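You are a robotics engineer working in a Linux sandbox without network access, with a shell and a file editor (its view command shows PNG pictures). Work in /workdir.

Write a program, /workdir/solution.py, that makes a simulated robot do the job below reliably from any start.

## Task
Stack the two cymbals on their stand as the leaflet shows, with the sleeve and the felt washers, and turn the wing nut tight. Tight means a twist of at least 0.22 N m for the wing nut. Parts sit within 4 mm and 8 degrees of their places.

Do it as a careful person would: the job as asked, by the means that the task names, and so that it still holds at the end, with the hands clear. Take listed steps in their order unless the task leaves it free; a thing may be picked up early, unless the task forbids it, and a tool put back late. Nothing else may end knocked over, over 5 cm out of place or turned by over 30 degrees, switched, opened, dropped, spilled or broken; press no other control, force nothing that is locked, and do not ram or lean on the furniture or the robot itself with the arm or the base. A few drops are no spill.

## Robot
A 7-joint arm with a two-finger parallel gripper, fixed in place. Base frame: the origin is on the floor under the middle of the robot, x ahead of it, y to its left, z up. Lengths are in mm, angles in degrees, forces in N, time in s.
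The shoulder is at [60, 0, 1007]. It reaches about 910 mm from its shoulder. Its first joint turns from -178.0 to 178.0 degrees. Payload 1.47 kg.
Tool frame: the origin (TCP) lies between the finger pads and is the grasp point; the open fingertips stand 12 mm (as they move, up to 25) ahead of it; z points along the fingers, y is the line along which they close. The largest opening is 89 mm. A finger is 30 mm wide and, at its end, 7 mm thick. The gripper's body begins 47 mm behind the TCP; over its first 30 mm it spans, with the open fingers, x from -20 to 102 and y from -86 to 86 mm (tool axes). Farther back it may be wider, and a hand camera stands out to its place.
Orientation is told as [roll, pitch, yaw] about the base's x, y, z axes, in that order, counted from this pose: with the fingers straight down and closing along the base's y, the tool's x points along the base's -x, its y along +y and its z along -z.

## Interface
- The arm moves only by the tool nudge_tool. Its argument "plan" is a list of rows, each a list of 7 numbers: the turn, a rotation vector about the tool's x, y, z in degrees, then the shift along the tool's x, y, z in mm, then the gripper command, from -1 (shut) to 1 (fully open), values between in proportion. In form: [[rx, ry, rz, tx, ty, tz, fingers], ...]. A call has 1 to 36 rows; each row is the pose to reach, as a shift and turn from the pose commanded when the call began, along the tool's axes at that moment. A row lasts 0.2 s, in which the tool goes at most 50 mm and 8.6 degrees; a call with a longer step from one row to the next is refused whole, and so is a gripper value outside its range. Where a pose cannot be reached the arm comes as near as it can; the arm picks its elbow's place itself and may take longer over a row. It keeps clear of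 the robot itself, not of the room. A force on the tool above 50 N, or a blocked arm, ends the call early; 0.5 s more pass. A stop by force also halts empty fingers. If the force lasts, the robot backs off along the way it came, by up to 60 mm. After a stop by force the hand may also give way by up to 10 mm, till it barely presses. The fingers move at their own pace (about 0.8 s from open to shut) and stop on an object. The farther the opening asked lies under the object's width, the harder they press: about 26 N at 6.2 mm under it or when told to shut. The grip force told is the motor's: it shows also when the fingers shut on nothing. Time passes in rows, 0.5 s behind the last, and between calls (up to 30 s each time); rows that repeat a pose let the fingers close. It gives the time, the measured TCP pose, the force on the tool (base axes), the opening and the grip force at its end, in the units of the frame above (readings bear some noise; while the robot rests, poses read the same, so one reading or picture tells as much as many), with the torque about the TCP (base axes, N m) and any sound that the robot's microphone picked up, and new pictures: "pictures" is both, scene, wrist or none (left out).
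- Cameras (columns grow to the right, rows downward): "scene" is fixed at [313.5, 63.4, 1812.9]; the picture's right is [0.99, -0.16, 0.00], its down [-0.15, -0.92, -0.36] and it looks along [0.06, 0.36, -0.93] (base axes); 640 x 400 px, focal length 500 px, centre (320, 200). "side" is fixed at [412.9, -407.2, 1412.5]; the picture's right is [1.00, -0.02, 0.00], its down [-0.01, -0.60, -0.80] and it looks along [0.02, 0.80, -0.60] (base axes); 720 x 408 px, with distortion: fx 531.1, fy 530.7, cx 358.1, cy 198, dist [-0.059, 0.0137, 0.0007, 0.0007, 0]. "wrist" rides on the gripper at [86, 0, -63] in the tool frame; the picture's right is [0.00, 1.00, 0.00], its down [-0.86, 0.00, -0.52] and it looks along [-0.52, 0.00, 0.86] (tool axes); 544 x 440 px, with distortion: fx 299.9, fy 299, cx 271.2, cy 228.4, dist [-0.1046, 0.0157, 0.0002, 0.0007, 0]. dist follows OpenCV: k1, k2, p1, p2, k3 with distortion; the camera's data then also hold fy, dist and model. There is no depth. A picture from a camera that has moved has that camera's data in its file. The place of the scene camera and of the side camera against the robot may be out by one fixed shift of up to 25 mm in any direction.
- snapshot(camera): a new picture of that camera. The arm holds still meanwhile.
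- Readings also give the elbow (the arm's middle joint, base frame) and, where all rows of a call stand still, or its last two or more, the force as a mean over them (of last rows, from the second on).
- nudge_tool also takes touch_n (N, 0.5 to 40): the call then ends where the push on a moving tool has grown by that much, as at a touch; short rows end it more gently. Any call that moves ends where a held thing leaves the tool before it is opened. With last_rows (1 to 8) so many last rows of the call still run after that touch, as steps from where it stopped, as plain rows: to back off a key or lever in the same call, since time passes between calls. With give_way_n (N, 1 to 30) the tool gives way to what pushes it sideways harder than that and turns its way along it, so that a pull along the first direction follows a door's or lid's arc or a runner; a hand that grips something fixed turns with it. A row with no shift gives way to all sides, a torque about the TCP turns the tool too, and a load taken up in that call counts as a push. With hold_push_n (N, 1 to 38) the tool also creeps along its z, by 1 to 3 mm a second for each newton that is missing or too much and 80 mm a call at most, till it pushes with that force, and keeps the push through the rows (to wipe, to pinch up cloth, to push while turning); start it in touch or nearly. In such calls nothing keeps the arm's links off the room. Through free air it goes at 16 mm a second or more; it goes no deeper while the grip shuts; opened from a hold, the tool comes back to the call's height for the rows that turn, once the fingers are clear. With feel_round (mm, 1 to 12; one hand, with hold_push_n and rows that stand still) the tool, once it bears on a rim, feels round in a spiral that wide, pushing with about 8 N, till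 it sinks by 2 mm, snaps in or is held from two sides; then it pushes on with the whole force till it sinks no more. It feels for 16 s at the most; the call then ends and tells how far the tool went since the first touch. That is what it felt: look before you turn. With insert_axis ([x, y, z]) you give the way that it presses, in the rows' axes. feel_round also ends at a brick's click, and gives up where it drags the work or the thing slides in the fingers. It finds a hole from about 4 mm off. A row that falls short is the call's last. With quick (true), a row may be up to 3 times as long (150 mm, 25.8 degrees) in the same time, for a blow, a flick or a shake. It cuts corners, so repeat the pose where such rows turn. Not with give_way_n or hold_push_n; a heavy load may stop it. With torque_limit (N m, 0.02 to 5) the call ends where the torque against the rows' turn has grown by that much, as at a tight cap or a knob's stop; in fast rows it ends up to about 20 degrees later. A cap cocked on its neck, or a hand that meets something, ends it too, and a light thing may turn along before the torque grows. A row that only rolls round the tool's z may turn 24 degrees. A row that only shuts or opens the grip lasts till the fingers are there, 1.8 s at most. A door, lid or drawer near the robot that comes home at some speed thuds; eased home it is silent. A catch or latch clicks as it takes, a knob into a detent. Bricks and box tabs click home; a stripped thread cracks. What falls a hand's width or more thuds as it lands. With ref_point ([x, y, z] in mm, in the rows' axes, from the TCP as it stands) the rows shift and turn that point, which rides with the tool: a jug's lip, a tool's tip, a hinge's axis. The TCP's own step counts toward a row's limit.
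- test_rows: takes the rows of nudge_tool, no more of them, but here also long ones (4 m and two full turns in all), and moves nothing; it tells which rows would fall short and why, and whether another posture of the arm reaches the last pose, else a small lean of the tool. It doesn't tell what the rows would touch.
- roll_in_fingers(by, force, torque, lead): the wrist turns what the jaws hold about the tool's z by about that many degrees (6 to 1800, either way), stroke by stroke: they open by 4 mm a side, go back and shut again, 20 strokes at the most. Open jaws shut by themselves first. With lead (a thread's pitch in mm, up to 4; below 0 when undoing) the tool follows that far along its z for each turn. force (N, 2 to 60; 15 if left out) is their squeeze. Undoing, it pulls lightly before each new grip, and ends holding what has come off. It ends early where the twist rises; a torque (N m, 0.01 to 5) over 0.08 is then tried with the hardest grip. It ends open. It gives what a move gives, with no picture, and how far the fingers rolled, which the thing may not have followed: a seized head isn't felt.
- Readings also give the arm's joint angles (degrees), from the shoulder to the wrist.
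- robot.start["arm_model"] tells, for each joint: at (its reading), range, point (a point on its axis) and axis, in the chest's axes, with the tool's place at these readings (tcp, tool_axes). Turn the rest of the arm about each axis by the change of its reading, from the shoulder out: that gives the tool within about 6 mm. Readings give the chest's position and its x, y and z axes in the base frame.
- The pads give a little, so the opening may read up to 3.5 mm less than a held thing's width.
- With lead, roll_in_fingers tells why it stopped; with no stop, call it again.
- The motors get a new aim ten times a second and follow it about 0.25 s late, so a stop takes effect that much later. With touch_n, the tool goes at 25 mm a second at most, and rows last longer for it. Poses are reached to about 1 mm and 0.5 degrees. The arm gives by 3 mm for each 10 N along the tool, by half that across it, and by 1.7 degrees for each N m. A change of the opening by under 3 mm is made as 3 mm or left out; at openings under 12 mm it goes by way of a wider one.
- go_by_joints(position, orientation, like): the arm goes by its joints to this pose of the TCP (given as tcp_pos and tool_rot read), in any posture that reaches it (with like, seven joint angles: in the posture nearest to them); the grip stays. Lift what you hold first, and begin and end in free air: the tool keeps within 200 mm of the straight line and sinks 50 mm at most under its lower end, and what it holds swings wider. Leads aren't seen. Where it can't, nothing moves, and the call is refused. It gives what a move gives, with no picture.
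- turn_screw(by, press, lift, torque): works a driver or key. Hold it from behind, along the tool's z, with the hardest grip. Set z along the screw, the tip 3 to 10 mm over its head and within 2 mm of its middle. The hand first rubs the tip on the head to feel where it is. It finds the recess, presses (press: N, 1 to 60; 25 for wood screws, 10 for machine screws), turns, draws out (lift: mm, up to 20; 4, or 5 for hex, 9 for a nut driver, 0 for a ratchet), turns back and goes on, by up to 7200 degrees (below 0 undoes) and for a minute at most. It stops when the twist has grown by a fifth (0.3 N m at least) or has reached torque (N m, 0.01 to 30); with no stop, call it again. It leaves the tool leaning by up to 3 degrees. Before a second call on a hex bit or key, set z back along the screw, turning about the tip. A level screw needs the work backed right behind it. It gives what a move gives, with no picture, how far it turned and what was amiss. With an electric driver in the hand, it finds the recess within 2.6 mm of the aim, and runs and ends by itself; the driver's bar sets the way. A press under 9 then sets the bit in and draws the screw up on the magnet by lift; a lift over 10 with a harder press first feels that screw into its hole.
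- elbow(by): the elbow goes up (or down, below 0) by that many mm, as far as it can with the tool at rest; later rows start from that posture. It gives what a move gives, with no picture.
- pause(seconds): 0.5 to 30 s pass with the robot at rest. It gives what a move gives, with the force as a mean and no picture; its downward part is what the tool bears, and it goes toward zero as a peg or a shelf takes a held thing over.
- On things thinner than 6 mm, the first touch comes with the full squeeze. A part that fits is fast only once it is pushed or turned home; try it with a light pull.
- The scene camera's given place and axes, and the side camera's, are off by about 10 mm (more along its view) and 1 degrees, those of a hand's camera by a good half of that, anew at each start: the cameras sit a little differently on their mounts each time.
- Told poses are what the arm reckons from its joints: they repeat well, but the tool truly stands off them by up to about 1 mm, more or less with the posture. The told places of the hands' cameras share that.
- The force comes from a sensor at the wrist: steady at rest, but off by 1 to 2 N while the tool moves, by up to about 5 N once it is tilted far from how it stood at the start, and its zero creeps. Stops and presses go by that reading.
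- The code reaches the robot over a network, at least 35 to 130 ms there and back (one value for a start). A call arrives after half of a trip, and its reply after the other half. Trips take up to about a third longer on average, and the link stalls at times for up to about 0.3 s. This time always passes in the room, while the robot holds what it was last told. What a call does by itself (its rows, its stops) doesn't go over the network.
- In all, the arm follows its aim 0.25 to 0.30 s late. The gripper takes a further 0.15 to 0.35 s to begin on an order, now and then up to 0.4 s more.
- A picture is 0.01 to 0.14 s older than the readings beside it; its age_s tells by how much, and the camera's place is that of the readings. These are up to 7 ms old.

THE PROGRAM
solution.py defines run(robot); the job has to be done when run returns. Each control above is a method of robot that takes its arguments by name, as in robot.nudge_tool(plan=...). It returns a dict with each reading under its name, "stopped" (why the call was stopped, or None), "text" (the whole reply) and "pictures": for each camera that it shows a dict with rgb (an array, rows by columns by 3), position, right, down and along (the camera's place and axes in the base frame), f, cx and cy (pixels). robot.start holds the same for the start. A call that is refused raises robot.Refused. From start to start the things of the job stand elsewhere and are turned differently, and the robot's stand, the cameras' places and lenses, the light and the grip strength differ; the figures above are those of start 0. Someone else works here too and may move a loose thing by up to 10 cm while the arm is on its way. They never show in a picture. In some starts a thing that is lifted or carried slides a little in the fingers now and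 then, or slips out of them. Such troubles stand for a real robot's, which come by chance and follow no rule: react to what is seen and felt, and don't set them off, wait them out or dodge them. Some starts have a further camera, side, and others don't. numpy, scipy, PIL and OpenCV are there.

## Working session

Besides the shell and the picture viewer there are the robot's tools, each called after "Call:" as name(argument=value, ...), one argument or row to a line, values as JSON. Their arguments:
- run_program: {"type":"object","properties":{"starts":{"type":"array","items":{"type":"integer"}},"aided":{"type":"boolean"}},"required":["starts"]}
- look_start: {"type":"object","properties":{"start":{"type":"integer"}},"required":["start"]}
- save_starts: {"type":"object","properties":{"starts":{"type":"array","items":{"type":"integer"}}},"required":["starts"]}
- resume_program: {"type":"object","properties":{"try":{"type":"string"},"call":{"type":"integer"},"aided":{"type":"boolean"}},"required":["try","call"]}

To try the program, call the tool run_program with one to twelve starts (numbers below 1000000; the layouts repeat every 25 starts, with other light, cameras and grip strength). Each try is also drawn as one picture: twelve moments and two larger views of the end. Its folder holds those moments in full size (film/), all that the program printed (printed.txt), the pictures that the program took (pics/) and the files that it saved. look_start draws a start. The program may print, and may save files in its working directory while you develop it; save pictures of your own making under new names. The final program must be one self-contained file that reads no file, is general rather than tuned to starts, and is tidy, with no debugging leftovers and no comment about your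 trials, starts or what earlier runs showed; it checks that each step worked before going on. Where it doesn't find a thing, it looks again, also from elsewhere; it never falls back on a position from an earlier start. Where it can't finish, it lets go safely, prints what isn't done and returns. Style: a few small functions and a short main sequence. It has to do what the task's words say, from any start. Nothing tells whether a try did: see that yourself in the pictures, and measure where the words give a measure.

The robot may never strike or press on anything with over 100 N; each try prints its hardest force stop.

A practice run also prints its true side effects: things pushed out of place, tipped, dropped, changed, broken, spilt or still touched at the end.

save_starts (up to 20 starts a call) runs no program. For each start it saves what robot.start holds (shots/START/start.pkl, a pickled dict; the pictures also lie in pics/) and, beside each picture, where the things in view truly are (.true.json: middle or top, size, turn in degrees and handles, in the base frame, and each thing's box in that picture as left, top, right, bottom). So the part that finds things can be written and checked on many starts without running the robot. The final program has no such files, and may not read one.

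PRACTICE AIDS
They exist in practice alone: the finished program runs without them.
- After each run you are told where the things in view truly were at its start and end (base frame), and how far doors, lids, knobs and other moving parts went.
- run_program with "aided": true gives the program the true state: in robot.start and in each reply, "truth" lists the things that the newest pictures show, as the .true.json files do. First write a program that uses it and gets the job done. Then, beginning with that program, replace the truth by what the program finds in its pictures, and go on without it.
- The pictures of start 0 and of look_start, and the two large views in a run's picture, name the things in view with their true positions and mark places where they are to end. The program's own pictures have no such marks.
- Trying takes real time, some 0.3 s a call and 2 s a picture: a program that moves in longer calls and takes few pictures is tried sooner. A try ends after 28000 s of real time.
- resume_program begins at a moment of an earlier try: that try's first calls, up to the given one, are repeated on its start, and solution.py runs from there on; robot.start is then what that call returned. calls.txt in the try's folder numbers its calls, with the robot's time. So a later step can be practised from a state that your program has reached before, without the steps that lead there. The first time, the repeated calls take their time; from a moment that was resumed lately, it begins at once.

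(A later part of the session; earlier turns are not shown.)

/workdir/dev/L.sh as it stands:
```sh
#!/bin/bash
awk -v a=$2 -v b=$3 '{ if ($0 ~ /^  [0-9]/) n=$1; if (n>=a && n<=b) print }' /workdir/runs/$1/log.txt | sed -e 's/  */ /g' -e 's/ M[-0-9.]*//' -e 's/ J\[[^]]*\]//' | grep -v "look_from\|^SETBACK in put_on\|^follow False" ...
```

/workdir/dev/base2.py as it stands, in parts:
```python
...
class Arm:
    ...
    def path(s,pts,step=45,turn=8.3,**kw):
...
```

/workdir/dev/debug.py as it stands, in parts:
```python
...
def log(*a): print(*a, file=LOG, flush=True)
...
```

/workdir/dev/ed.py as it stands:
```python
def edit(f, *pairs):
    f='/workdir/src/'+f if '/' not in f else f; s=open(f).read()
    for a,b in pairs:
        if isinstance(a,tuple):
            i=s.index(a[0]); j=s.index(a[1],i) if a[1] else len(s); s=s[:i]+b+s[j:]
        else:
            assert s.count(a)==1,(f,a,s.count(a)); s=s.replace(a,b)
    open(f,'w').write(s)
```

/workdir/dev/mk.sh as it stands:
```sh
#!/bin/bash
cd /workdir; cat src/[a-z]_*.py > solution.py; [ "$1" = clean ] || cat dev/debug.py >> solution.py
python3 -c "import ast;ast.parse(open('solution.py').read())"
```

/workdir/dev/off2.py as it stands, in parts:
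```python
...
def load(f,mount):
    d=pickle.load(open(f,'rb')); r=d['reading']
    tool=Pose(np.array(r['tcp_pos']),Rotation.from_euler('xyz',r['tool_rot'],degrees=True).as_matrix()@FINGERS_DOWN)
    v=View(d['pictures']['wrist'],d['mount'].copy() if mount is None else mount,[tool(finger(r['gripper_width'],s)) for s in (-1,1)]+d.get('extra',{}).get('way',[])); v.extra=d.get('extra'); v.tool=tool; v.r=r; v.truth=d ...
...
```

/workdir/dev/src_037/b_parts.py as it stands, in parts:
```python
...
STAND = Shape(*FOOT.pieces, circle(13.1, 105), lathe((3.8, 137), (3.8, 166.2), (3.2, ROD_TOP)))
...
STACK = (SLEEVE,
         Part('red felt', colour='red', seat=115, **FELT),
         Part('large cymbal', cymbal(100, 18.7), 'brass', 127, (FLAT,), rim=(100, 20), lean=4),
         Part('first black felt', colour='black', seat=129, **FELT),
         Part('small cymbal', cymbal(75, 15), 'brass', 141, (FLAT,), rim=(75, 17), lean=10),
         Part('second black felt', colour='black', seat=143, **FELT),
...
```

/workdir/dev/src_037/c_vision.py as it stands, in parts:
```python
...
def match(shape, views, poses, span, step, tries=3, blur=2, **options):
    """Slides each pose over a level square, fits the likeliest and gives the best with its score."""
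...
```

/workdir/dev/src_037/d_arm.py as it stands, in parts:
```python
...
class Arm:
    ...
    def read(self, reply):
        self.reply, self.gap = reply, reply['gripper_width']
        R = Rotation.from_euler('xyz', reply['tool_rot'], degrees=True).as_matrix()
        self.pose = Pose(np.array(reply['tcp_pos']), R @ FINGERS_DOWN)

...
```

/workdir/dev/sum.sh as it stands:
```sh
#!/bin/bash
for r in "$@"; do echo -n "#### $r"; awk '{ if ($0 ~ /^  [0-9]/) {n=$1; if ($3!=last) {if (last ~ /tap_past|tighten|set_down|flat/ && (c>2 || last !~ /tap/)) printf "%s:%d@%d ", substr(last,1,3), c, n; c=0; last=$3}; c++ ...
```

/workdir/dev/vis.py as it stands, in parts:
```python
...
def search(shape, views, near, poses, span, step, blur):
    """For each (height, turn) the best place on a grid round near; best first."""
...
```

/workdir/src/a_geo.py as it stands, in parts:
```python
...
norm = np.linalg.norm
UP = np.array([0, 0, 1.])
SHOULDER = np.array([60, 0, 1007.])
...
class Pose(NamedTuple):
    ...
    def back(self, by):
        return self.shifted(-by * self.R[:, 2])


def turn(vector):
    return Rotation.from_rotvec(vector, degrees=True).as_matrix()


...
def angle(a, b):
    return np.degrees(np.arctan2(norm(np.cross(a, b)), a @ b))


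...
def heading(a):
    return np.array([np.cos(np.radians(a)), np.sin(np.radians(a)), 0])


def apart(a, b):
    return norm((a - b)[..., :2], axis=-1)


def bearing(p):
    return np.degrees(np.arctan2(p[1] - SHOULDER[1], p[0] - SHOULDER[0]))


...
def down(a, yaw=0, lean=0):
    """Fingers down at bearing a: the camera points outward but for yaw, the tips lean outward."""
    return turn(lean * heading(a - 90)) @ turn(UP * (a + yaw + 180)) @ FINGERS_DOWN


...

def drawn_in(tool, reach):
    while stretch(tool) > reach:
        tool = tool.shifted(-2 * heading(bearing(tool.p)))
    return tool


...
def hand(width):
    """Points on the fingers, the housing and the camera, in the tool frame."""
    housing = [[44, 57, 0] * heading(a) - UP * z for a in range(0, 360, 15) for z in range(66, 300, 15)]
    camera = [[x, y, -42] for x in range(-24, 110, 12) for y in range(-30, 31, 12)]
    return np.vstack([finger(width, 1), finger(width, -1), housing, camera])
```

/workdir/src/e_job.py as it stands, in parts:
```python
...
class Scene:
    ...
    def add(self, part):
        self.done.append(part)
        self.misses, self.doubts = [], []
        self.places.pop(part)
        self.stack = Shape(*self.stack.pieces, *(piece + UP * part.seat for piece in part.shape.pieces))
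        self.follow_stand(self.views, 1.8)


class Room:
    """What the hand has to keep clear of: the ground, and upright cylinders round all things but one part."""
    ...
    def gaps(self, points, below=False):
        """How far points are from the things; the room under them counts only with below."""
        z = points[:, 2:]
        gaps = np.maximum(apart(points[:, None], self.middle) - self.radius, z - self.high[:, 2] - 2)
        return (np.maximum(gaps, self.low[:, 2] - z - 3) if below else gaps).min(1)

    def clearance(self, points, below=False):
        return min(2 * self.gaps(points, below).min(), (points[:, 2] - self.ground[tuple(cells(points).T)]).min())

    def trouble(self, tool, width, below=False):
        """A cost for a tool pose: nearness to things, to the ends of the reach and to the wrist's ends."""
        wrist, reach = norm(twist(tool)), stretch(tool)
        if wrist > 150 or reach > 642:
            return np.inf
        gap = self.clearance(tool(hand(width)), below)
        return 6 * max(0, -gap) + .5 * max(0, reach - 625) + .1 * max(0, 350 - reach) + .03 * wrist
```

Call:
run_program(
  starts=[249,250,251,252,253,254,255,256,257,258,259,260],
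  aided=true,
)

```text
start 249: the program ran to its end; ended at 1058 s after 518 calls; force stops 0; side effects: none; picture: runs/038_start249/film.png
truly, at the start (base frame, mm): cymbal stand middle [625.0, 302.0, 823.0], turned -24.0 degrees; cymbal sleeve middle [827.0, 297.0, 762.0], turned -58.0 degrees; red felt washer middle [360.0, 335.0, 746.0], turned 45.0 degrees; large cymbal middle [448.0, 571.0, 800.0], turned -48.0 degrees; black felt washer middle [271.0, 559.0, 754.0], turned 48.0 degrees; small cymbal middle [866.0, 145.0, 801.0], turned -45.0 degrees; black felt washer middle [336.0, 634.0, 751.0], turned 125.0 degrees; wing nut middle [752.0, 171.0, 761.0], turned 90.0 degrees; felt board middle [414.0, 541.0, 779.0], turned -48.0 degrees
truly, at the end (base frame, mm): cymbal stand middle [627.0, 302.0, 823.0], turned -22.0 degrees; cymbal sleeve middle [627.0, 302.0, 867.0], turned -132.0 degrees; red felt washer middle [627.0, 301.0, 861.0], turned 23.0 degrees; large cymbal middle [627.0, 302.0, 857.0], turned -62.0 degrees; black felt washer middle [626.0, 301.0, 874.0], turned -57.0 degrees; small cymbal middle [626.0, 301.0, 872.0], turned -12.0 degrees; black felt washer middle [627.0, 302.0, 888.0], turned 73.0 degrees; wing nut middle [627.0, 302.0, 905.0], turned -10.0 degrees; cymbal board middle [828.0, 107.0, 779.0], turned -45.0 degrees; cymbal leaflet middle [868.0, 566.0, 873.0], turned -42.0 degrees; felt board middle [414.0, 541.0, 779.0], turned -48.0 degrees
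sleeve: the fingers did not get the sleeve
sleeve: the sleeve was not where it was expected
sleeve: the fingers did not get the sleeve
sleeve: the arm did not arrive (out of reach)

start 250: the program ran to its end; ended at 802 s after 390 calls; force stops 0; side effects: none; picture: runs/038_start250/film.png
truly, at the start (base frame, mm): cymbal stand middle [528.0, 412.0, 823.0], turned -41.0 degrees; cymbal sleeve middle [711.0, 77.0, 771.0], turned 22.0 degrees; red felt washer middle [197.0, 593.0, 755.0], turned 12.0 degrees; large cymbal middle [337.0, 641.0, 800.0], turned -42.0 degrees; black felt washer middle [115.0, 669.0, 746.0], turned 46.0 degrees; small cymbal middle [783.0, 238.0, 801.0], turned -49.0 degrees; black felt washer middle [309.0, 438.0, 752.0], turned -60.0 degrees; wing nut middle [665.0, 113.0, 761.0], turned 20.0 degrees; felt board middle [307.0, 608.0, 779.0], turned -42.0 degrees
truly, at the end (base frame, mm): cymbal stand middle [528.0, 412.0, 823.0], turned -42.0 degrees; cymbal sleeve middle [528.0, 412.0, 867.0], turned 52.0 degrees; red felt washer middle [527.0, 412.0, 861.0], turned -11.0 degrees; large cymbal middle [528.0, 412.0, 857.0], turned -53.0 degrees; black felt washer middle [527.0, 412.0, 888.0], turned -6.0 degrees; small cymbal middle [527.0, 411.0, 872.0], turned -11.0 degrees; black felt washer middle [528.0, 412.0, 874.0], turned -134.0 degrees; wing nut middle [528.0, 412.0, 905.0], turned -176.0 degrees; cymbal board middle [742.0, 202.0, 779.0], turned -49.0 degrees; cymbal leaflet middle [794.0, 633.0, 873.0], turned -59.0 degrees; felt board middle [307.0, 608.0, 779.0], turned -42.0 degrees

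start 251: the program ran to its end; ended at 826 s after 400 calls; force stops 0; side effects: none; picture: runs/038_start251/film.png
truly, at the start (base frame, mm): cymbal stand middle [457.0, 346.0, 823.0], turned -32.0 degrees; cymbal sleeve middle [537.0, 15.0, 762.0], turned 131.0 degrees; red felt washer middle [251.0, 457.0, 754.0], turned -137.0 degrees; large cymbal middle [247.0, 609.0, 800.0], turned -44.0 degrees; black felt washer middle [173.0, 395.0, 753.0], turned -164.0 degrees; small cymbal middle [709.0, 190.0, 801.0], turned -49.0 degrees; black felt washer middle [28.0, 616.0, 746.0], turned -6.0 degrees; wing nut middle [771.0, 92.0, 756.0], turned 128.0 degrees; cymbal board middle [667.0, 153.0, 779.0], turned -49.0 degrees
truly, at the end (base frame, mm): cymbal stand middle [457.0, 346.0, 823.0], turned -32.0 degrees; cymbal sleeve middle [456.0, 346.0, 867.0], turned 170.0 degrees; red felt washer middle [457.0, 346.0, 861.0], turned 131.0 degrees; large cymbal middle [457.0, 346.0, 857.0], turned -45.0 degrees; black felt washer middle [457.0, 346.0, 874.0], turned 176.0 degrees; small cymbal middle [456.0, 345.0, 872.0], turned 5.0 degrees; black felt washer middle [457.0, 346.0, 888.0], turned -53.0 degrees; wing nut middle [457.0, 346.0, 905.0], turned -6.0 degrees; cymbal board middle [667.0, 153.0, 779.0], turned -49.0 degrees; cymbal leaflet middle [671.0, 630.0, 873.0], turned -40.0 degrees; felt board middle [216.0, 577.0, 779.0], turned -43.0 degrees

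start 252: the program ran to its end; ended at 834 s after 381 calls; force stops 0; side effects: none; picture: runs/038_start252/film.png
truly, at the start (base frame, mm): cymbal stand middle [616.0, 321.0, 823.0], turned -65.0 degrees; cymbal sleeve middle [662.0, 123.0, 768.0], turned -32.0 degrees; red felt washer middle [375.0, 362.0, 752.0], turned -131.0 degrees; large cymbal middle [442.0, 571.0, 800.0], turned -50.0 degrees; black felt washer middle [276.0, 552.0, 755.0], turned -21.0 degrees; small cymbal middle [838.0, 159.0, 801.0], turned -38.0 degrees; black felt washer middle [437.0, 433.0, 755.0], turned 85.0 degrees; wing nut middle [790.0, -31.0, 761.0], turned 121.0 degrees; felt board middle [407.0, 542.0, 779.0], turned -50.0 degrees; cymbal board middle [804.0, 116.0, 779.0], turned -38.0 degrees
truly, at the end (base frame, mm): cymbal stand middle [616.0, 321.0, 823.0], turned -65.0 degrees; cymbal sleeve middle [616.0, 321.0, 867.0], turned -18.0 degrees; red felt washer middle [615.0, 320.0, 861.0], turned 135.0 degrees; large cymbal middle [615.0, 320.0, 857.0], turned -62.0 degrees; black felt washer middle [616.0, 321.0, 874.0], turned -65.0 degrees; small cymbal middle [616.0, 320.0, 872.0], turned -5.0 degrees; black felt washer middle [616.0, 320.0, 888.0], turned 72.0 degrees; wing nut middle [616.0, 321.0, 905.0], turned -130.0 degrees; cymbal board middle [804.0, 116.0, 779.0], turned -38.0 degrees; cymbal leaflet middle [855.0, 591.0, 873.0], turned -37.0 degrees; felt board middle [407.0, 542.0, 779.0], turned -50.0 degrees

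start 253: the program ran to its end; ended at 822 s after 394 calls; force stops 0; side effects: none; picture: runs/038_start253/film.png
truly, at the start (base frame, mm): cymbal stand middle [540.0, 243.0, 823.0], turned -33.0 degrees; cymbal sleeve middle [706.0, -140.0, 768.0], turned 108.0 degrees; red felt washer middle [323.0, 300.0, 746.0], turned -11.0 degrees; large cymbal middle [344.0, 521.0, 800.0], turned -45.0 degrees; black felt washer middle [261.0, 427.0, 755.0], turned 36.0 degrees; small cymbal middle [762.0, 87.0, 801.0], turned -32.0 degrees; black felt washer middle [478.0, 447.0, 746.0], turned 36.0 degrees; wing nut middle [632.0, -4.0, 761.0], turned 8.0 degrees; felt board middle [312.0, 489.0, 779.0], turned -45.0 degrees
truly, at the end (base frame, mm): cymbal stand middle [540.0, 243.0, 823.0], turned -33.0 degrees; cymbal sleeve middle [540.0, 243.0, 867.0], turned 145.0 degrees; red felt washer middle [541.0, 243.0, 861.0], turned -42.0 degrees; large cymbal middle [540.0, 244.0, 857.0], turned -65.0 degrees; black felt washer middle [540.0, 243.0, 888.0], turned -8.0 degrees; small cymbal middle [540.0, 242.0, 872.0], turned 17.0 degrees; black felt washer middle [540.0, 243.0, 874.0], turned 16.0 degrees; wing nut middle [540.0, 243.0, 905.0], turned 37.0 degrees; cymbal board middle [733.0, 40.0, 779.0], turned -32.0 degrees; cymbal leaflet middle [763.0, 505.0, 873.0], turned -35.0 degrees; felt board middle [312.0, 489.0, 779.0], turned -45.0 degrees
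wing nut: the fingers did not get the wing nut

start 254: the program ran to its end; ended at 936 s after 484 calls; force stops 0; side effects: none; picture: runs/038_start254/film.png
truly, at the start (base frame, mm): cymbal stand middle [553.0, 239.0, 823.0], turned -29.0 degrees; cymbal sleeve middle [596.0, 67.0, 762.0], turned 88.0 degrees; red felt washer middle [135.0, 433.0, 751.0], turned -98.0 degrees; large cymbal middle [354.0, 488.0, 800.0], turned -43.0 degrees; black felt washer middle [204.0, 563.0, 746.0], turned -39.0 degrees; small cymbal middle [794.0, 64.0, 801.0], turned -46.0 degrees; black felt washer middle [240.0, 332.0, 755.0], turned -81.0 degrees; wing nut middle [679.0, -13.0, 761.0], turned -71.0 degrees; felt board middle [324.0, 455.0, 779.0], turned -43.0 degrees
truly, at the end (base frame, mm): cymbal stand middle [553.0, 239.0, 823.0], turned -29.0 degrees; cymbal sleeve middle [554.0, 239.0, 867.0], turned 105.0 degrees; red felt washer middle [554.0, 238.0, 861.0], turned 158.0 degrees; large cymbal middle [554.0, 239.0, 857.0], turned -61.0 degrees; black felt washer middle [553.0, 239.0, 874.0], turned -84.0 degrees; small cymbal middle [553.0, 238.0, 872.0], turned 5.0 degrees; black felt washer middle [553.0, 239.0, 888.0], turned -110.0 degrees; wing nut middle [553.0, 239.0, 905.0], turned 150.0 degrees; cymbal board middle [755.0, 25.0, 779.0], turned -46.0 degrees; cymbal leaflet middle [780.0, 475.0, 873.0], turned -26.0 degrees; felt board middle [324.0, 455.0, 779.0], turned -43.0 degrees
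first black felt: the fingers did not get the first black felt
first black felt: the first black felt was not where it was expected

start 255: the program ran to its end; ended at 1044 s after 509 calls; force stops 0; side effects: none; picture: runs/038_start255/film.png
truly, at the start (base frame, mm): cymbal stand middle [620.0, 334.0, 823.0], turned -34.0 degrees; cymbal sleeve middle [863.0, -110.0, 762.0], turned 69.0 degrees; red felt washer middle [414.0, 380.0, 746.0], turned -161.0 degrees; large cymbal middle [420.0, 576.0, 800.0], turned -45.0 degrees; black felt washer middle [260.0, 666.0, 746.0], turned -164.0 degrees; small cymbal middle [862.0, 156.0, 801.0], turned -47.0 degrees; black felt washer middle [323.0, 435.0, 755.0], turned -150.0 degrees; wing nut middle [746.0, 183.0, 761.0], turned -75.0 degrees
truly, at the end (base frame, mm): cymbal stand middle [620.0, 334.0, 823.0], turned -34.0 degrees; cymbal sleeve middle [620.0, 335.0, 867.0], turned 137.0 degrees; red felt washer middle [620.0, 334.0, 861.0], turned 107.0 degrees; large cymbal middle [620.0, 334.0, 857.0], turned -60.0 degrees; black felt washer middle [620.0, 334.0, 888.0], turned 165.0 degrees; small cymbal middle [619.0, 334.0, 872.0], turned -11.0 degrees; black felt washer middle [620.0, 334.0, 874.0], turned 140.0 degrees; wing nut middle [620.0, 334.0, 905.0], turned -124.0 degrees; cymbal leaflet middle [813.0, 573.0, 873.0], turned -40.0 degrees; cymbal board middle [821.0, 119.0, 779.0], turned -47.0 degrees; felt board middle [389.0, 545.0, 779.0], turned -45.0 degrees
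sleeve: the fingers did not get the sleeve
sleeve: the sleeve was not where it was expected
first black felt: the fingers did not get the first black felt
first black felt: the fingers did not get the first black felt

start 256: the program ran to its end; ended at 877 s after 418 calls; force stops 0; side effects: none; picture: runs/038_start256/film.png
truly, at the start (base frame, mm): cymbal stand middle [530.0, 418.0, 823.0], turned -33.0 degrees; cymbal sleeve middle [623.0, 162.0, 771.0], turned 20.0 degrees; red felt washer middle [271.0, 446.0, 746.0], turned 27.0 degrees; large cymbal middle [294.0, 672.0, 800.0], turned -43.0 degrees; black felt washer middle [158.0, 570.0, 755.0], turned 113.0 degrees; small cymbal middle [739.0, 235.0, 801.0], turned -41.0 degrees; black felt washer middle [400.0, 575.0, 746.0], turned 112.0 degrees; wing nut middle [651.0, 329.0, 750.0], turned -136.0 degrees; felt board middle [263.0, 639.0, 779.0], turned -43.0 degrees
truly, at the end (base frame, mm): cymbal stand middle [530.0, 417.0, 823.0], turned -33.0 degrees; cymbal sleeve middle [530.0, 417.0, 867.0], turned 48.0 degrees; red felt washer middle [530.0, 417.0, 861.0], turned -63.0 degrees; large cymbal middle [531.0, 417.0, 857.0], turned -58.0 degrees; black felt washer middle [530.0, 417.0, 874.0], turned 80.0 degrees; small cymbal middle [530.0, 416.0, 872.0], turned -4.0 degrees; black felt washer middle [531.0, 418.0, 888.0], turned 40.0 degrees; wing nut middle [530.0, 417.0, 905.0], turned 64.0 degrees; cymbal board middle [703.0, 193.0, 779.0], turned -41.0 degrees; cymbal leaflet middle [721.0, 689.0, 873.0], turned -34.0 degrees
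first black felt: the fingers did not get the first black felt
first black felt: the first black felt was not where it was expected

start 257: the program ran to its end; ended at 807 s after 379 calls; force stops 0; side effects: none; picture: runs/038_start257/film.png
truly, at the start (base frame, mm): cymbal stand middle [482.0, 362.0, 823.0], turned -32.0 degrees; cymbal sleeve middle [620.0, 52.0, 771.0], turned -177.0 degrees; red felt washer middle [179.0, 478.0, 755.0], turned -105.0 degrees; large cymbal middle [322.0, 606.0, 800.0], turned -43.0 degrees; black felt washer middle [190.0, 704.0, 746.0], turned -42.0 degrees; small cymbal middle [756.0, 180.0, 801.0], turned -41.0 degrees; black felt washer middle [122.0, 639.0, 746.0], turned 170.0 degrees; wing nut middle [564.0, 99.0, 761.0], turned 144.0 degrees; felt board middle [292.0, 573.0, 779.0], turned -43.0 degrees
truly, at the end (base frame, mm): cymbal stand middle [482.0, 362.0, 823.0], turned -32.0 degrees; cymbal sleeve middle [482.0, 361.0, 867.0], turned -149.0 degrees; red felt washer middle [481.0, 361.0, 861.0], turned -133.0 degrees; large cymbal middle [482.0, 361.0, 857.0], turned -55.0 degrees; black felt washer middle [483.0, 362.0, 888.0], turned -66.0 degrees; small cymbal middle [482.0, 361.0, 872.0], turned 14.0 degrees; black felt washer middle [482.0, 361.0, 874.0], turned 122.0 degrees; wing nut middle [482.0, 362.0, 905.0], turned 53.0 degrees; cymbal leaflet middle [736.0, 603.0, 873.0], turned -37.0 degrees; cymbal board middle [720.0, 139.0, 779.0], turned -41.0 degrees; felt board middle [292.0, 573.0, 779.0], turned -43.0 degrees

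start 258: the program ran to its end; ended at 936 s after 477 calls; force stops 0; side effects: none; picture: runs/038_start258/film.png
truly, at the start (base frame, mm): cymbal stand middle [571.0, 379.0, 823.0], turned -57.0 degrees; cymbal sleeve middle [722.0, -19.0, 768.0], turned 15.0 degrees; red felt washer middle [162.0, 612.0, 746.0], turned -28.0 degrees; large cymbal middle [412.0, 597.0, 800.0], turned -53.0 degrees; black felt washer middle [308.0, 669.0, 751.0], turned 106.0 degrees; small cymbal middle [826.0, 194.0, 801.0], turned -47.0 degrees; black felt washer middle [300.0, 405.0, 753.0], turned -40.0 degrees; wing nut middle [642.0, 87.0, 761.0], turned 164.0 degrees; felt board middle [376.0, 570.0, 779.0], turned -53.0 degrees
truly, at the end (base frame, mm): cymbal stand middle [571.0, 379.0, 823.0], turned -57.0 degrees; cymbal sleeve middle [571.0, 379.0, 867.0], turned 58.0 degrees; red felt washer middle [570.0, 379.0, 861.0], turned -68.0 degrees; large cymbal middle [571.0, 379.0, 857.0], turned -65.0 degrees; black felt washer middle [571.0, 379.0, 888.0], turned 75.0 degrees; small cymbal middle [570.0, 378.0, 872.0], turned -11.0 degrees; black felt washer middle [571.0, 379.0, 874.0], turned -47.0 degrees; wing nut middle [571.0, 379.0, 905.0], turned 50.0 degrees; cymbal leaflet middle [807.0, 579.0, 873.0], turned -36.0 degrees; cymbal board middle [786.0, 157.0, 779.0], turned -47.0 degrees; felt board middle [376.0, 571.0, 779.0], turned -53.0 degrees

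start 259: the program ran to its end; ended at 841 s after 413 calls; force stops 0; side effects: none; picture: runs/038_start259/film.png
truly, at the start (base frame, mm): cymbal stand middle [521.0, 292.0, 823.0], turned -58.0 degrees; cymbal sleeve middle [625.0, 42.0, 771.0], turned -74.0 degrees; red felt washer middle [256.0, 455.0, 755.0], turned 58.0 degrees; large cymbal middle [348.0, 534.0, 800.0], turned -50.0 degrees; black felt washer middle [230.0, 577.0, 754.0], turned -148.0 degrees; small cymbal middle [733.0, 100.0, 801.0], turned -47.0 degrees; black felt washer middle [331.0, 376.0, 754.0], turned -169.0 degrees; wing nut middle [806.0, -30.0, 752.0], turned 49.0 degrees; felt board middle [314.0, 505.0, 779.0], turned -50.0 degrees
truly, at the end (base frame, mm): cymbal stand middle [535.0, 344.0, 823.0], turned -60.0 degrees; cymbal sleeve middle [535.0, 344.0, 867.0], turned -48.0 degrees; red felt washer middle [534.0, 344.0, 861.0], turned 50.0 degrees; large cymbal middle [534.0, 344.0, 857.0], turned -76.0 degrees; black felt washer middle [535.0, 344.0, 888.0], turned 123.0 degrees; small cymbal middle [534.0, 343.0, 872.0], turned -4.0 degrees; black felt washer middle [534.0, 343.0, 874.0], turned 105.0 degrees; wing nut middle [535.0, 344.0, 905.0], turned 48.0 degrees; cymbal leaflet middle [748.0, 550.0, 873.0], turned -39.0 degrees; felt board middle [314.0, 505.0, 779.0], turned -50.0 degrees; cymbal board middle [693.0, 62.0, 779.0], turned -47.0 degrees

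start 260: the program ran to its end; ended at 801 s after 386 calls; force stops 0; side effects: none; picture: runs/038_start260/film.png
truly, at the start (base frame, mm): cymbal stand middle [525.0, 260.0, 823.0], turned -43.0 degrees; cymbal sleeve middle [770.0, -164.0, 762.0], turned -46.0 degrees; red felt washer middle [276.0, 276.0, 751.0], turned -23.0 degrees; large cymbal middle [350.0, 506.0, 800.0], turned -45.0 degrees; black felt washer middle [100.0, 473.0, 746.0], turned 146.0 degrees; small cymbal middle [762.0, 79.0, 801.0], turned -43.0 degrees; black felt washer middle [317.0, 349.0, 755.0], turned 148.0 degrees; wing nut middle [605.0, 59.0, 761.0], turned -165.0 degrees; felt board middle [318.0, 474.0, 779.0], turned -45.0 degrees
truly, at the end (base frame, mm): cymbal stand middle [525.0, 260.0, 823.0], turned -43.0 degrees; cymbal sleeve middle [525.0, 259.0, 867.0], turned -6.0 degrees; red felt washer middle [525.0, 259.0, 861.0], turned -48.0 degrees; large cymbal middle [524.0, 259.0, 857.0], turned -61.0 degrees; black felt washer middle [525.0, 260.0, 888.0], turned 82.0 degrees; small cymbal middle [525.0, 258.0, 872.0], turned 7.0 degrees; black felt washer middle [525.0, 259.0, 874.0], turned 128.0 degrees; wing nut middle [525.0, 260.0, 905.0], turned 38.0 degrees; cymbal board middle [725.0, 39.0, 779.0], turned -43.0 degrees; cymbal leaflet middle [759.0, 499.0, 873.0], turned -32.0 degrees; felt board middle [318.0, 474.0, 779.0], turned -45.0 degrees
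```

```bash
cd /workdir; for r in runs/038_*; do echo -n "$r: "; grep -B3 "let_go" $r/log.txt | grep " tighten " | tail -2 | sed -e 's/.*F\[[^]]*\] \(M[-0-9.]*\).*| \(\[[^]]*\]\).*/\1/' | tr '\n' ' '; grep -ci "crack\|thud" $r/log.txt; done; dev/sum.sh 038_start249 038_start254 038_start258 | cut -c1-260; dev/L.sh 038_start249 70 135 190
```

```text
runs/038_start249: M0.36 M0.41 0
runs/038_start250: M0.26 M0.4 0
runs/038_start251: M0.24 M0.4 0
runs/038_start252: M0.19 M0.42 0
runs/038_start253: M0.33 M0.38 0
runs/038_start254: M0.33 M0.42 0
runs/038_start255: M0.37 M0.42 0
runs/038_start256: M0.17 M0.39 0
runs/038_start257: M0.28 M0.42 0
runs/038_start258: M0.24 M0.39 0
runs/038_start259: M0.27 M0.43 0
runs/038_start260: M0.32 M0.41 0
#### 038_start249
sleeve: r.73 !!the fingers did not get the sleeve@51 r.00 !!NOTTHERE@58 r.75 !!the fingers did not get the sleeve@81 r.71 !!the arm did not arrive (out of reach)@93 r.74 set:5@113 r.79 [-0.5 0.9 21.5] tap:30@161 r.57 
red: r.88 [-1. 0.5 21.2] r.72 
large: r.79 [ 1.1 4.8 96.3] tap:8@243 r.74 !!moved@252 
first: r.80 [-0.4 0.2 22.3] r.71 
small: r.80 [ 1.6 1.9 73. ] r.62 
second: r.80 set:5@345 r.79 [-0.1 0.2 22.3] r.68 
wing: r.51 set:5@398 r.46 [ 0.5 -0.1 16.9] tap:12@426 r.48 tig:75@510 r.39 
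#### 038_start254
sleeve: r.79 [-0.3 -0.3 19.8] r.55 
red: r.86 [ 0.7 0.1 19.6] r.71 
large: r.79 [-0.6 3.8 97.7] r.72 
first: r.78 !!the fingers did not get the first black felt@152 r.00 !!NOTTHERE@159 r.79 [ 0.5 0.2 20.2] r.71 
small: r.78 [ 0.1 1.1 73.7] r.57 
second: r.82 [-0.2 -0.1 22.4] r.67 
wing: r.51 [-0.4 -0.8 15.7] tap:40@355 r.50 tig:112@476 r.43 
#### 038_start258
sleeve: r.75 [ 0.3 0.3 20.2] r.60 
red: r.87 [ 0.1 0.8 24. ] r.70 
large: r.77 [ 11.3 4.1 100.1] tap:100@216 r.72 
first: r.82 [-0.8 0.6 21.8] r.72 
small: r.78 [ 0.4 1.4 73.7] r.59 
second: r.78 set:5@329 r.79 [ 0.3 -0.4 19.8] r.67 
wing: r.46 [ 0.5 -0.3 16.6] r.49 tig:75@469 r.31 
survey large c[447. 572. 810.] small c[866. 146. 810.] sleeve[854. 358. 740.] red fel[357. 335. 736.] first b[270. 561. 755.] second [336. 633. 745.] wing nu[753. 171. 750.]
recognise 0.75 [853. 358.2 742.5] tilt 0.2
located sleeve [853. 358.2 740.4] err [-1. 1.2 0.4] tilt 0.0/0 roll -0
way width 11.4 off axis 60
 78 157s pick_small [797.1 321.7 819.4] tw[ 5 60 -9] F[-1.4, 1.9, -3.6] w20.0/0.0 | [854.0, 357.0, 762.0] t0 hand [-15.9 1.5 86.7]
 79 158s pick_small [810.7 330.6 810.7] tw[ 5 60 -8] F[-1.1, 2.3, -3.7] w20.0/0.0 | [854.0, 357.0, 762.0] t0 hand [-17.3 1.7 68.1]
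 80 162s pick_small [851.7 346.7 794.4] tw[ 4 61 -8] F[-0.6, 1.9, -4.0] w20.0/0.1 stopped in row 18: the arm was blocked; the commanded pose is now the measured one | [857.0, 355.0, 762.0] t
 81 164s pick_small [796.3 323.5 819.1] tw[ 5 60 -9] F[-1.1, 2.0, -4.1] w20.0/0.1 | [857.0, 353.0, 762.0] t0 hand [-16. 8.2 86.6]
 82 166s attempt [796.4 322.5 849.2] tw[ 5 60 -9] F[-1.2, 2.3, -3.9] w20.0/0.1 | [857.0, 353.0, 762.0] t0 hand [-41.8 7.4 102. ]
 83 167s attempt [796.3 322.8 849.3] tw[ 5 60 -9] F[-1.1, 2.1, -3.8] w20.0/0.0 | [857.0, 353.0, 762.0] t0 hand [-42. 7.7 102. ]
== sleeve
 84 168s untwist [ 797. 323. 1010.5] tw[ 5 60 -9] F[-0.8, 2.1, -4.9] w20.0/0.1 | [857.0, 353.0, 762.0] t0 hand [-181.9 7. 182. ]
 85 171s untwist [ 497. 197.7 1059.6] tw[0 0 0] F[0.0, 0.2, -0.7] w20.0/0.0 | [857.0, 353.0, 762.0] t0 hand [391.5 6.1 298.3]
recognise 0.71 [856.3 353.8 743.2] tilt 0.3
located sleeve [856.4 353.7 740.4] err [-0.6 0.7 0.4] tilt 0.0/0 roll -0
way width 11.4 off axis 50
 92 185s pick_small [800.7 338.4 831.1] tw[-4 50 8] F[-1.8, 1.8, -2.9] w20.0/0.0 | [857.0, 353.0, 762.0] t0 hand [-15.6 1.4 89. ]
 93 186s pick_small [819.5 344.4 838.8] tw[-4 52 8] F[-1.3, 2.8, -2.8] w20.0/0.0 | [857.0, 353.0, 762.0] t0 hand [-36.4 2.1 77.8]
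 94 188s attempt [816.5 342.2 848.3] tw[-4 50 8] F[-1.8, 2.0, -3.0] w20.0/0.0 | [857.0, 353.0, 762.0] t0 hand [-39.2 0.4 87.6]
 95 189s attempt [816.5 342.3 848.5] tw[-4 50 8] F[-1.9, 2.3, -3.1] w20.0/0.0 | [857.0, 353.0, 762.0] t0 hand [-39.5 0.5 87.6]
== sleeve
recognise 0.74 [856.4 353.7 742.2] tilt 0.6
located sleeve [856.4 353.6 740.4] err [-0.6 0.6 0.4] tilt 0.0/0 roll -0
way width 11.4 off axis 60
 102 205s pick_small [810.2 305.2 819.6] tw[ 13 59 -22] F[-0.2, 1.1, -3.6] w20.0/0.1 | [857.0, 353.0, 762.0] t0 hand [-16.1 1.3 86.8]
 103 206s pick_small [821.4 316.7 810.3] tw[ 13 59 -22] F[-0.2, 1.6, -3.8] w20.0/0.0 | [857.0, 353.0, 762.0] t0 hand [-16.2 1.1 68.2]
 104 210s pick_small [852.4 348.9 785.1] tw[ 12 59 -21] F[-0.6, 1.2, -3.8] w20.0/0.0 | [857.0, 353.0, 762.0] t0 hand [-16.9 0.4 16.9]
 105 212s pick_small [852.4 348.9 785.2] tw[ 12 59 -21] F[-0.5, 1.5, -3.9] w10.8/23.5 | [856.0, 353.0, 762.0] t0 hand [-17.4 -0.3 16.3]
 106 214s pick_small [845.5 341.4 791.5] tw[ 12 59 -21] F[-0.4, 2.0, -3.9] w10.8/22.6 | [850.0, 345.0, 768.0] t0 hand [-17.5 0.7 16.7]
 107 215s pick_small [809.3 304.4 819.3] tw[ 13 59 -22] F[-0.4, 1.5, -4.3] w10.8/22.7 | [813.0, 309.0, 796.0] t0 hand [-17.4 -0.5 16.6]
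 108 223s set_down [455.2 306.8 815.3] tw[-28 55 47] F[-2.6, 2.9, -2.5] w10.8/22.4 | [461.0, 305.0, 793.0] t0 hand [-16.3 0.2 16.4]
 109 226s set_down [455.7 308.2 784.6] tw[-28 55 48] F[-2.9, 3.1, -2.0] w10.8/22.6 TOUCH | [462.0, 306.0, 762.0] t0 hand [-16.2 0.5 17.1]
 110 228s set_down [455.8 308.2 784.6] tw[-28 55 48] F[-2.8, 3.1, -2.6] w22.5/0.0 | [461.0, 306.0, 762.0] t0 hand [-16.7 0.7 16.2]
 111 229s set_down [455.8 308.2 784.6] tw[-28 55 48] F[-2.6, 2.9, -2.5] w22.5/0.1 | [461.0, 306.0, 762.0] t0 hand [-16.7 0.7 16.2]
 112 230s set_down [396.6 324.1 820.2] tw[-31 54 53] F[-2.9, 3.0, -2.6] w22.5/0.1 | [461.0, 306.0, 762.0] t0 hand [-16.7 0.8 87.1]
== sleeve
 113 232s untwist [ 396.1 323.8 1009.5] tw[-31 54 53] F[-2.8, 2.9, -3.0] w22.5/0.0 | [461.0, 306.0, 762.0] t0 hand [-180.1 0.7 182.7]
 114 237s untwist [ 441.4 291.1 1060. ] tw[0 0 0] F[-0.2, 0.4, -0.5] w22.5/0.1 | [461.0, 306.0, 762.0] t0 hand [ 25.1 1.5 298. ]
recognise 0.79 [461.2 307.3 742.4] tilt 0.2
located sleeve [461.2 307.3 740.4] err [0.2 1.3 0.4] tilt 0.0/0 roll 0
way width 11.4 off axis 0
 121 254s pick_small [461.4 306.9 852.3] tw[ 0 0 -6] F[0.0, 0.2, -0.6] w20.5/0.1 | [461.0, 306.0, 762.0] t0 hand [-1.1 0.4 90.3]
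 122 255s pick_small [461. 307.5 832.5] tw[ 0 0 -6] F[-0.3, 0.0, -0.4] w20.5/0.1 | [461.0, 306.0, 762.0] t0 hand [-0.9 1.1 70.5]
 123 259s pick_small [461.3 307.3 783. ] tw[ 0 0 -6] F[-0.2, 0.1, -0.1] w20.5/0.0 | [461.0, 306.0, 762.0] t0 hand [-1.1 0.7 21. ]
 124 260s pick_small [461.3 307.3 783.1] tw[ 0 0 -6] F[0.0, 0.1, -0.2] w10.5/22.6 | [461.0, 306.0, 762.0] t0 hand [-1.1 0.7 21.1]
 125 262s pick_small [460.8 307.3 794.5] tw[ 0 0 -6] F[0.3, 0.0, -0.3] w10.5/23.3 | [460.0, 306.0, 773.0] t0 hand [-1.4 0.4 21.5]
 126 263s pick_small [461.5 307.4 853.3] tw[ 0 0 -6] F[0.2, -0.2, -0.6] w10.5/23.3 | [461.0, 307.0, 832.0] t0 hand [-0.6 -0. 21.3]
 127 266s hover_over_rod [623.9 303. 980.5] tw[0 0 0] F[0.0, 0.1, -0.6] w10.5/23.0 | [624.0, 302.0, 959.0] t1 hand [-0.5 0.9 21.5]
 129 267s onto_rod [627.5 298.2 976.2] tw[0 0 0] F[0.0, 0.3, -0.4] w10.5/23.0 | [627.0, 298.0, 955.0] t0 hand [-0.5 -0. 21.2]
 130 270s onto_rod [627.3 299.1 949.9] tw[0 0 0] F[-0.3, 0.2, 0.2] w10.5/22.8 TOUCH | [627.0, 298.0, 929.0] t0 hand [-0.7 0.9 20.9]
 131 271s tap_past [624.4 302.9 953.6] tw[0 0 0] F[-0.1, 0.0, -0.4] w10.5/22.9 | [624.0, 302.0, 932.0] t0 hand [-0.7 0.6 21.6]
 132 273s tap_past [624.6 302.7 950.1] tw[0 0 0] F[-0.4, 0.1, 0.3] w10.5/23.1 TOUCH | [624.0, 302.0, 929.0] t0 hand [-0.8 0.4 21.1]
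 133 274s tap_past [625.5 303.6 953.6] tw[0 0 0] F[-0.2, 0.2, -0.7] w10.5/22.8 | [625.0, 303.0, 932.0] t0 hand [-0.8 0.2 21.6]
 134 275s tap_past [625.3 303.5 950. ] tw[0 0 0] F[-0.4, 0.1, 0.4] w10.5/22.5 TOUCH | [625.0, 303.0, 929.0] t0 hand [-0.6 0.2 21. ]
 135 276s tap_past [625.4 303.4 953.1] tw[0 0 0] F[0.0, 0.0, -0.7] w10.5/23.2 | [625.0, 303.0, 932.0] t0 hand [-0.5 0.2 21.1]
```

```bash
cd /workdir; grep -c "blocked" runs/0[23]*/log.txt | grep -v ":0"; grep "blocked" runs/0[23]*/log.txt | cut -c1-170; python3 -c "
import pickle,pprint
st=pickle.load(open('shots/0/start.pkl','rb')); pprint.pprint(st['arm_model'],width=200)"; ls runs/038_start249/film; sed -n 1,12p runs/038_start249/log.txt | cut -c1-150
```

```text
runs/023_start101/log.txt:3
runs/038_start249/log.txt:1
runs/023_start101/log.txt:  357 639s look_from [265.  328.5 864.3] tw[ 1 62 -2] F[0.7, 1.8, 0.0] M0.01 w34.7/0.1 J[159  -7 -78   6] stopped in row 3: the arm was blocked 
runs/023_start101/log.txt:SETBACK in locate the arm did not arrive (stopped in row 3: the arm was blocked (arm near the robot's body); the commanded pose is now the measu
runs/023_start101/log.txt:SETBACK in put_on the arm did not arrive (stopped in row 3: the arm was blocked (arm near the robot's body); the commanded pose is now the measu
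runs/038_start249/log.txt:  80 162s pick_small [851.7 346.7 794.4] tw[ 4 61 -8] F[-0.6, 1.9, -4.0] M-0.27 w20.0/0.1 J[ 26  13  -7 -42] stopped in row 18: the arm was bloc
{'at': [72.07, -21.9, 1.62, 122.76, 0.44, 79.12, -106.74],
 'axis': [[0.0, 0.0, 1.0], [-0.9514, 0.3079, 0.0], [-0.1148, -0.3549, 0.9278], [-0.9591, 0.2828, -0.0106], [0.2796, 0.9414, -0.1885], [-0.9588, 0.2842, -0.0031], [0.003, -0.0006, -1.0]],
 'point': [[60.0, 0.0, 0.0], [60.0, 0.0, 0.0], [26.4, -104.0, 271.9], [39.9, -57.2, 291.4], [139.1, 279.5, 303.0], [139.1, 279.5, 303.0], [160.9, 352.3, 206.0]],
 'range': [[-175.0, 175.0], [-116.0, 118.0], [-175.0, 175.0], [-3.0, 181.0], [-175.0, 175.0], [-95.0, 178.0], [-175.0, 175.0]],
 'slides': [False, False, False, False, False, False, False],
 'tcp': [161.4, 352.2, 56.2],
 'tool_axes': [[-1.0, -0.004, -0.003], [-0.004, 1.0, -0.0007], [0.003, -0.0006, -1.0]]}
00_0s.png
01_38s.png
02_78s.png
03_117s.png
04_185s.png
05_267s.png
06_333s.png
07_458s.png
08_627s.png
09_819s.png
10_910s.png
11_1058s.png
  0 0s __init__ [349.6 311.8 986. ] tw[   0    0 -133] F[0.0, 0.0, 0.0] M0.0 w88.8/0.0 J[   1    0   65 -133]   
== sleeve
  1 1s untwist [ 349.6  311.7 1009.9] tw[   0    0 -133] F[0.2, 0.2, 0.0] M0.0 w88.8/0.1 J[   1    0   69 -133]   
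  2 4s untwist [ 223.9  451.8 1060.7] tw[0 0 0] F[-0.2, 0.2, 0.3] M0.0 w88.8/0.1 J[12  0 79  0]   
  3 6s look_from [ 244.2  505.3 1051.1] tw[ 0 31  0] F[0.4, 0.0, -2.2] M0.02 w88.8/0.0 J[12  4 33 -3]   
  5 9s look_from [ 473.1  346.  1051.4] tw[ 0 31  0] F[-0.7, 0.8, -2.4] M-0.1 w88.8/0.1 J[-1  1 33 -1]   
  7 11s look_from [ 588.9   93.4 1052.2] tw[ 0 31  0] F[-1.2, 1.3, -2.2] M-0.12 w88.8/0.0 J[-13  -4  33   4]   
  9 14s look_from [595.2 276.6 984.1] tw[ 0 30  0] F[-0.8, 0.9, -2.5] M-0.09 w88.8/0.1 J[-4  1 26 -1]   
  11 16s look_from [637.8 264.5 969.5] tw[ 20  19 -45] F[0.9, -0.2, -1.0] M0.06 w88.8/0.2 J[  0  29  66 -66]   
  13 18s look_from [634.5 297.5 957.2] tw[  0   0 -70] F[0.0, 0.0, -0.7] M0.0 w88.8/0.1 J[ -2   1  77 -70]   
  15 21s look_from [635.2 296.7 956.6] tw[   0    0 -140] F[0.1, -0.1, 0.2] M0.0 w88.8/0.1 J[  11   -7   77 -137]   
  17 25s look_from [634.9 297.4 957.5] tw[0 0 0] F[-0.1, 0.1, -0.3] M0.01 w88.8/0.2 J[-13   9  77  -4]   
```

View /workdir/runs/038_start249/film/04_185s.png

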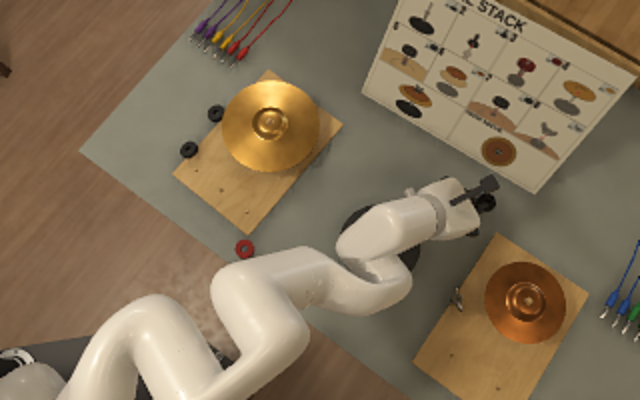

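```bash
cd /workdir; cat > dev/t22.py <<'E'
import re,glob,sys
src=''.join(open(f).read() for f in sorted(glob.glob('src/[a-z]_*.py'))); exec(src)
np.set_printoptions(precision=0,suppress=True)
names=[p.name for p in STACK]
def nums(s): return np.array([float(x) for x in s.split()])
def links(tool,out):
    c=tool.back(247).p-76*out; right=np.cross(tool.R[:,2],out); home=(SHOULDER-c)/norm(SHOULDER-c)+.2*UP
    return c,np.array([c+s*right+t*home for s in (0,30,60) for t in (0,40,80,120)]+[c+38*out,c+76*out])
def planar(tool):
    v=tool.back(247).p-SHOULDER; o=v-(v@tool.R[:,2])*tool.R[:,2]; return o/norm(o)
rows=[]
for f in sorted(glob.glob('runs/0[23]*/log.txt')):
    if f<'runs/029': continue
    stand=None;k=0
    for l in open(f):
        m=re.match(r'(?:stand|follow \w+) \[([^]]*)\]',l)
        if m: stand=nums(m[1])
        if l.startswith('== '): k=names.index(l[3:].strip())
        m=re.match(r'  (\d+) \d+s (\w+) \[([^]]*)\] tw\[([^]]*)\].* J\[([^]]*)\]',l)
        if m and stand is not None:
            p=nums(m[3]); tool=Pose(p,down(bearing(p))@turn(nums(m[4]))); J=nums(m[5])
            out=tool.R@heading(-J[3]); r=[]
            cyl=[(13,105),(4,167)]+[(19,140)]*(k>0)+[(100,112),(35,130)]*(k>2)+[(75,128),(35,144),(19,156)]*(k>4)
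            for o in out,planar(tool):
                c,P=links(tool,o)
                r.append(min(np.hypot(np.maximum(apart(P,stand)-a,0),np.maximum(P[:,2]-stand[2]-h,0)).min() for a,h in cyl)-42)
            c,P=links(tool,out)
            rows.append((f[5:-8],int(m[1]),m[2],names[k],r[0],r[1],P[:,2].min()-42-740,angle(out,planar(tool)),J))
import pickle; pickle.dump(rows,open('dev/links.pk','wb'))
for fn in sorted({r[2] for r in rows}):
    R=[r for r in rows if r[2]==fn]
    seen=set(); L=[]
    for r in sorted(R,key=lambda r:r[4]):
        if r[0] not in seen and r[4]<45 and len(L)<7: seen.add(r[0]); L.append(f'{r[0][:3]}/{r[0][9:]}:{r[1]} {r[3][:6]} {r[4]:.0f}/{r[5]:.0f}')
    low=min(R,key=lambda r:r[6])
    print(fn,len(R),'min table',round(low[6]),low[0],low[1],'angle95',np.percentile([r[7] for r in R],[95,100]),L)
E
python3 dev/t22.py
```

```text
attempt 322 min table 107 038_start249 82 angle95 [17. 19.] ['038/249:94 sleeve 23/24']
centred 2691 min table 82 033_start223 157 angle95 [51. 54.] []
draw_near 12 min table 16 031_start206 30 angle95 [180. 180.] []
hover_over_rod 443 min table 121 037_start247 114 angle95 [51. 54.] []
let_go 954 min table 46 034_start234 138 angle95 [50. 53.] []
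look_from 4126 min table 207 034_start236 756 angle95 [17. 32.] []
onto_rod 602 min table 374 037_start243 97 angle95 [ 7. 15.] []
pick_cymbal 720 min table 66 029_start201 189 angle95 [69. 74.] ['037/240:128 large  32/32', '033/215:142 large  32/32', '033/214:110 large  42/42']
pick_small 2553 min table 47 038_start249 80 angle95 [23. 68.] ['038/249:80 sleeve -7/3', '033/224:71 sleeve 27/29']
run 61 min table 360 034_start236 760 angle95 [17. 17.] []
set_down 423 min table 18 034_start226 273 angle95 [ 66. 159.] []
tap_past 1768 min table 67 037_start246 152 angle95 [51. 53.] []
thread_on 420 min table 52 037_start247 129 angle95 [50. 53.] []
tighten 4650 min table 369 033_start219 291 angle95 [ 8. 10.] []
untwist 776 min table 208 037_start242 134 angle95 [ 51. 123.] []
```

```bash
cd /workdir; python3 - <<'E'
import sys; sys.path.insert(0,'dev')
from ed import edit
edit('a_geo.py', ('''def drawn_in(tool, reach):''', '''def forearm(tool):
    """Points along the middle of the links round the sixth joint, which stands off the tool's axis."""
    wrist, z = tool.back(247).p, tool.R[:, 2]
    right = np.cross(z, wrist - SHOULDER)
    right /= norm(right)
    joint = wrist - 76 * np.cross(right, z)
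    inward = (SHOULDER - joint) / norm(SHOULDER - joint) + .2 * UP
    return joint + np.array([s * right + t * inward for s in (0, 30, 60) for t in (0, 40, 80, 120)])


def drawn_in(tool, reach):'''))
edit('e_job.py', ('''        gap = self.clearance(tool(hand(width)), below)
''', '''        gap = min(self.clearance(tool(hand(width)), below), self.gaps(forearm(tool)).min() - 50)
'''))
E
cat > dev/t23.py <<'E'
import re,glob,sys,types
src=''.join(open(f).read() for f in sorted(glob.glob('src/[a-z]_*.py'))); exec(src)
np.set_printoptions(precision=0,suppress=True)
names=[p.name for p in STACK]
def nums(s): return np.array([float(x) for x in s.split()])
stacks=[STAND]
for p in STACK: stacks.append(types.SimpleNamespace(pieces=(*stacks[-1].pieces,*(q+UP*p.seat for q in p.shape.pieces))))
rows=[]
for f in sorted(glob.glob('runs/0[23]*/log.txt')):
    if f<'runs/029': continue
    stand=None;k=0;cy={};room=None
    for l in open(f):
        m=re.match(r'(?:stand|follow \w+) \[([^]]*)\]',l)
        if m: stand=nums(m[1])
        if l.startswith('survey'):
            for i,n in (2,'large'),(4,'small'):
                m=re.search(n+r' c\[([^]]*)\]',l)
                if m: cy[STACK[i]]=Pose(nums(m[1]))
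            room=None
        if l.startswith('== '): k=names.index(l[3:].strip()); room=None
        m=re.match(r'  (\d+) \d+s (pick_\w+|set_down|hover_over_rod|let_go|thread_on) \[([^]]*)\] tw\[([^]]*)\].* J\[([^]]*)\]',l)
        if m and stand is not None:
            if room is None: room=Room(types.SimpleNamespace(stack=stacks[k],stand=stand,posts=cy,places={p:q for p,q in cy.items() if STACK.index(p)>k},ground=None),None)
            p=nums(m[3]); tool=Pose(p,down(bearing(p))@turn(nums(m[4])))
            rows.append((f[5:-8],int(m[1]),m[2],names[k],room.gaps(forearm(tool)).min()-50))
for fn in sorted({r[2] for r in rows}):
    seen=set(); L=[]
    for r in sorted([r for r in rows if r[2]==fn],key=lambda r:r[4]):
        if r[0] not in seen and r[4]<20 and len(L)<10: seen.add(r[0]); L.append(f'{r[0][:3]}/{r[0][9:]}:{r[1]} {r[3][:6]} {r[4]:.0f}')
    print(fn,L)
E
python3 dev/t23.py
```

```text
hover_over_rod []
let_go []
pick_cymbal []
pick_small ['038/249:80 sleeve -10', '033/224:71 sleeve 14']
set_down []
thread_on []
```

```bash
cd /workdir; dev/mk.sh
```

```text
(no output)
```

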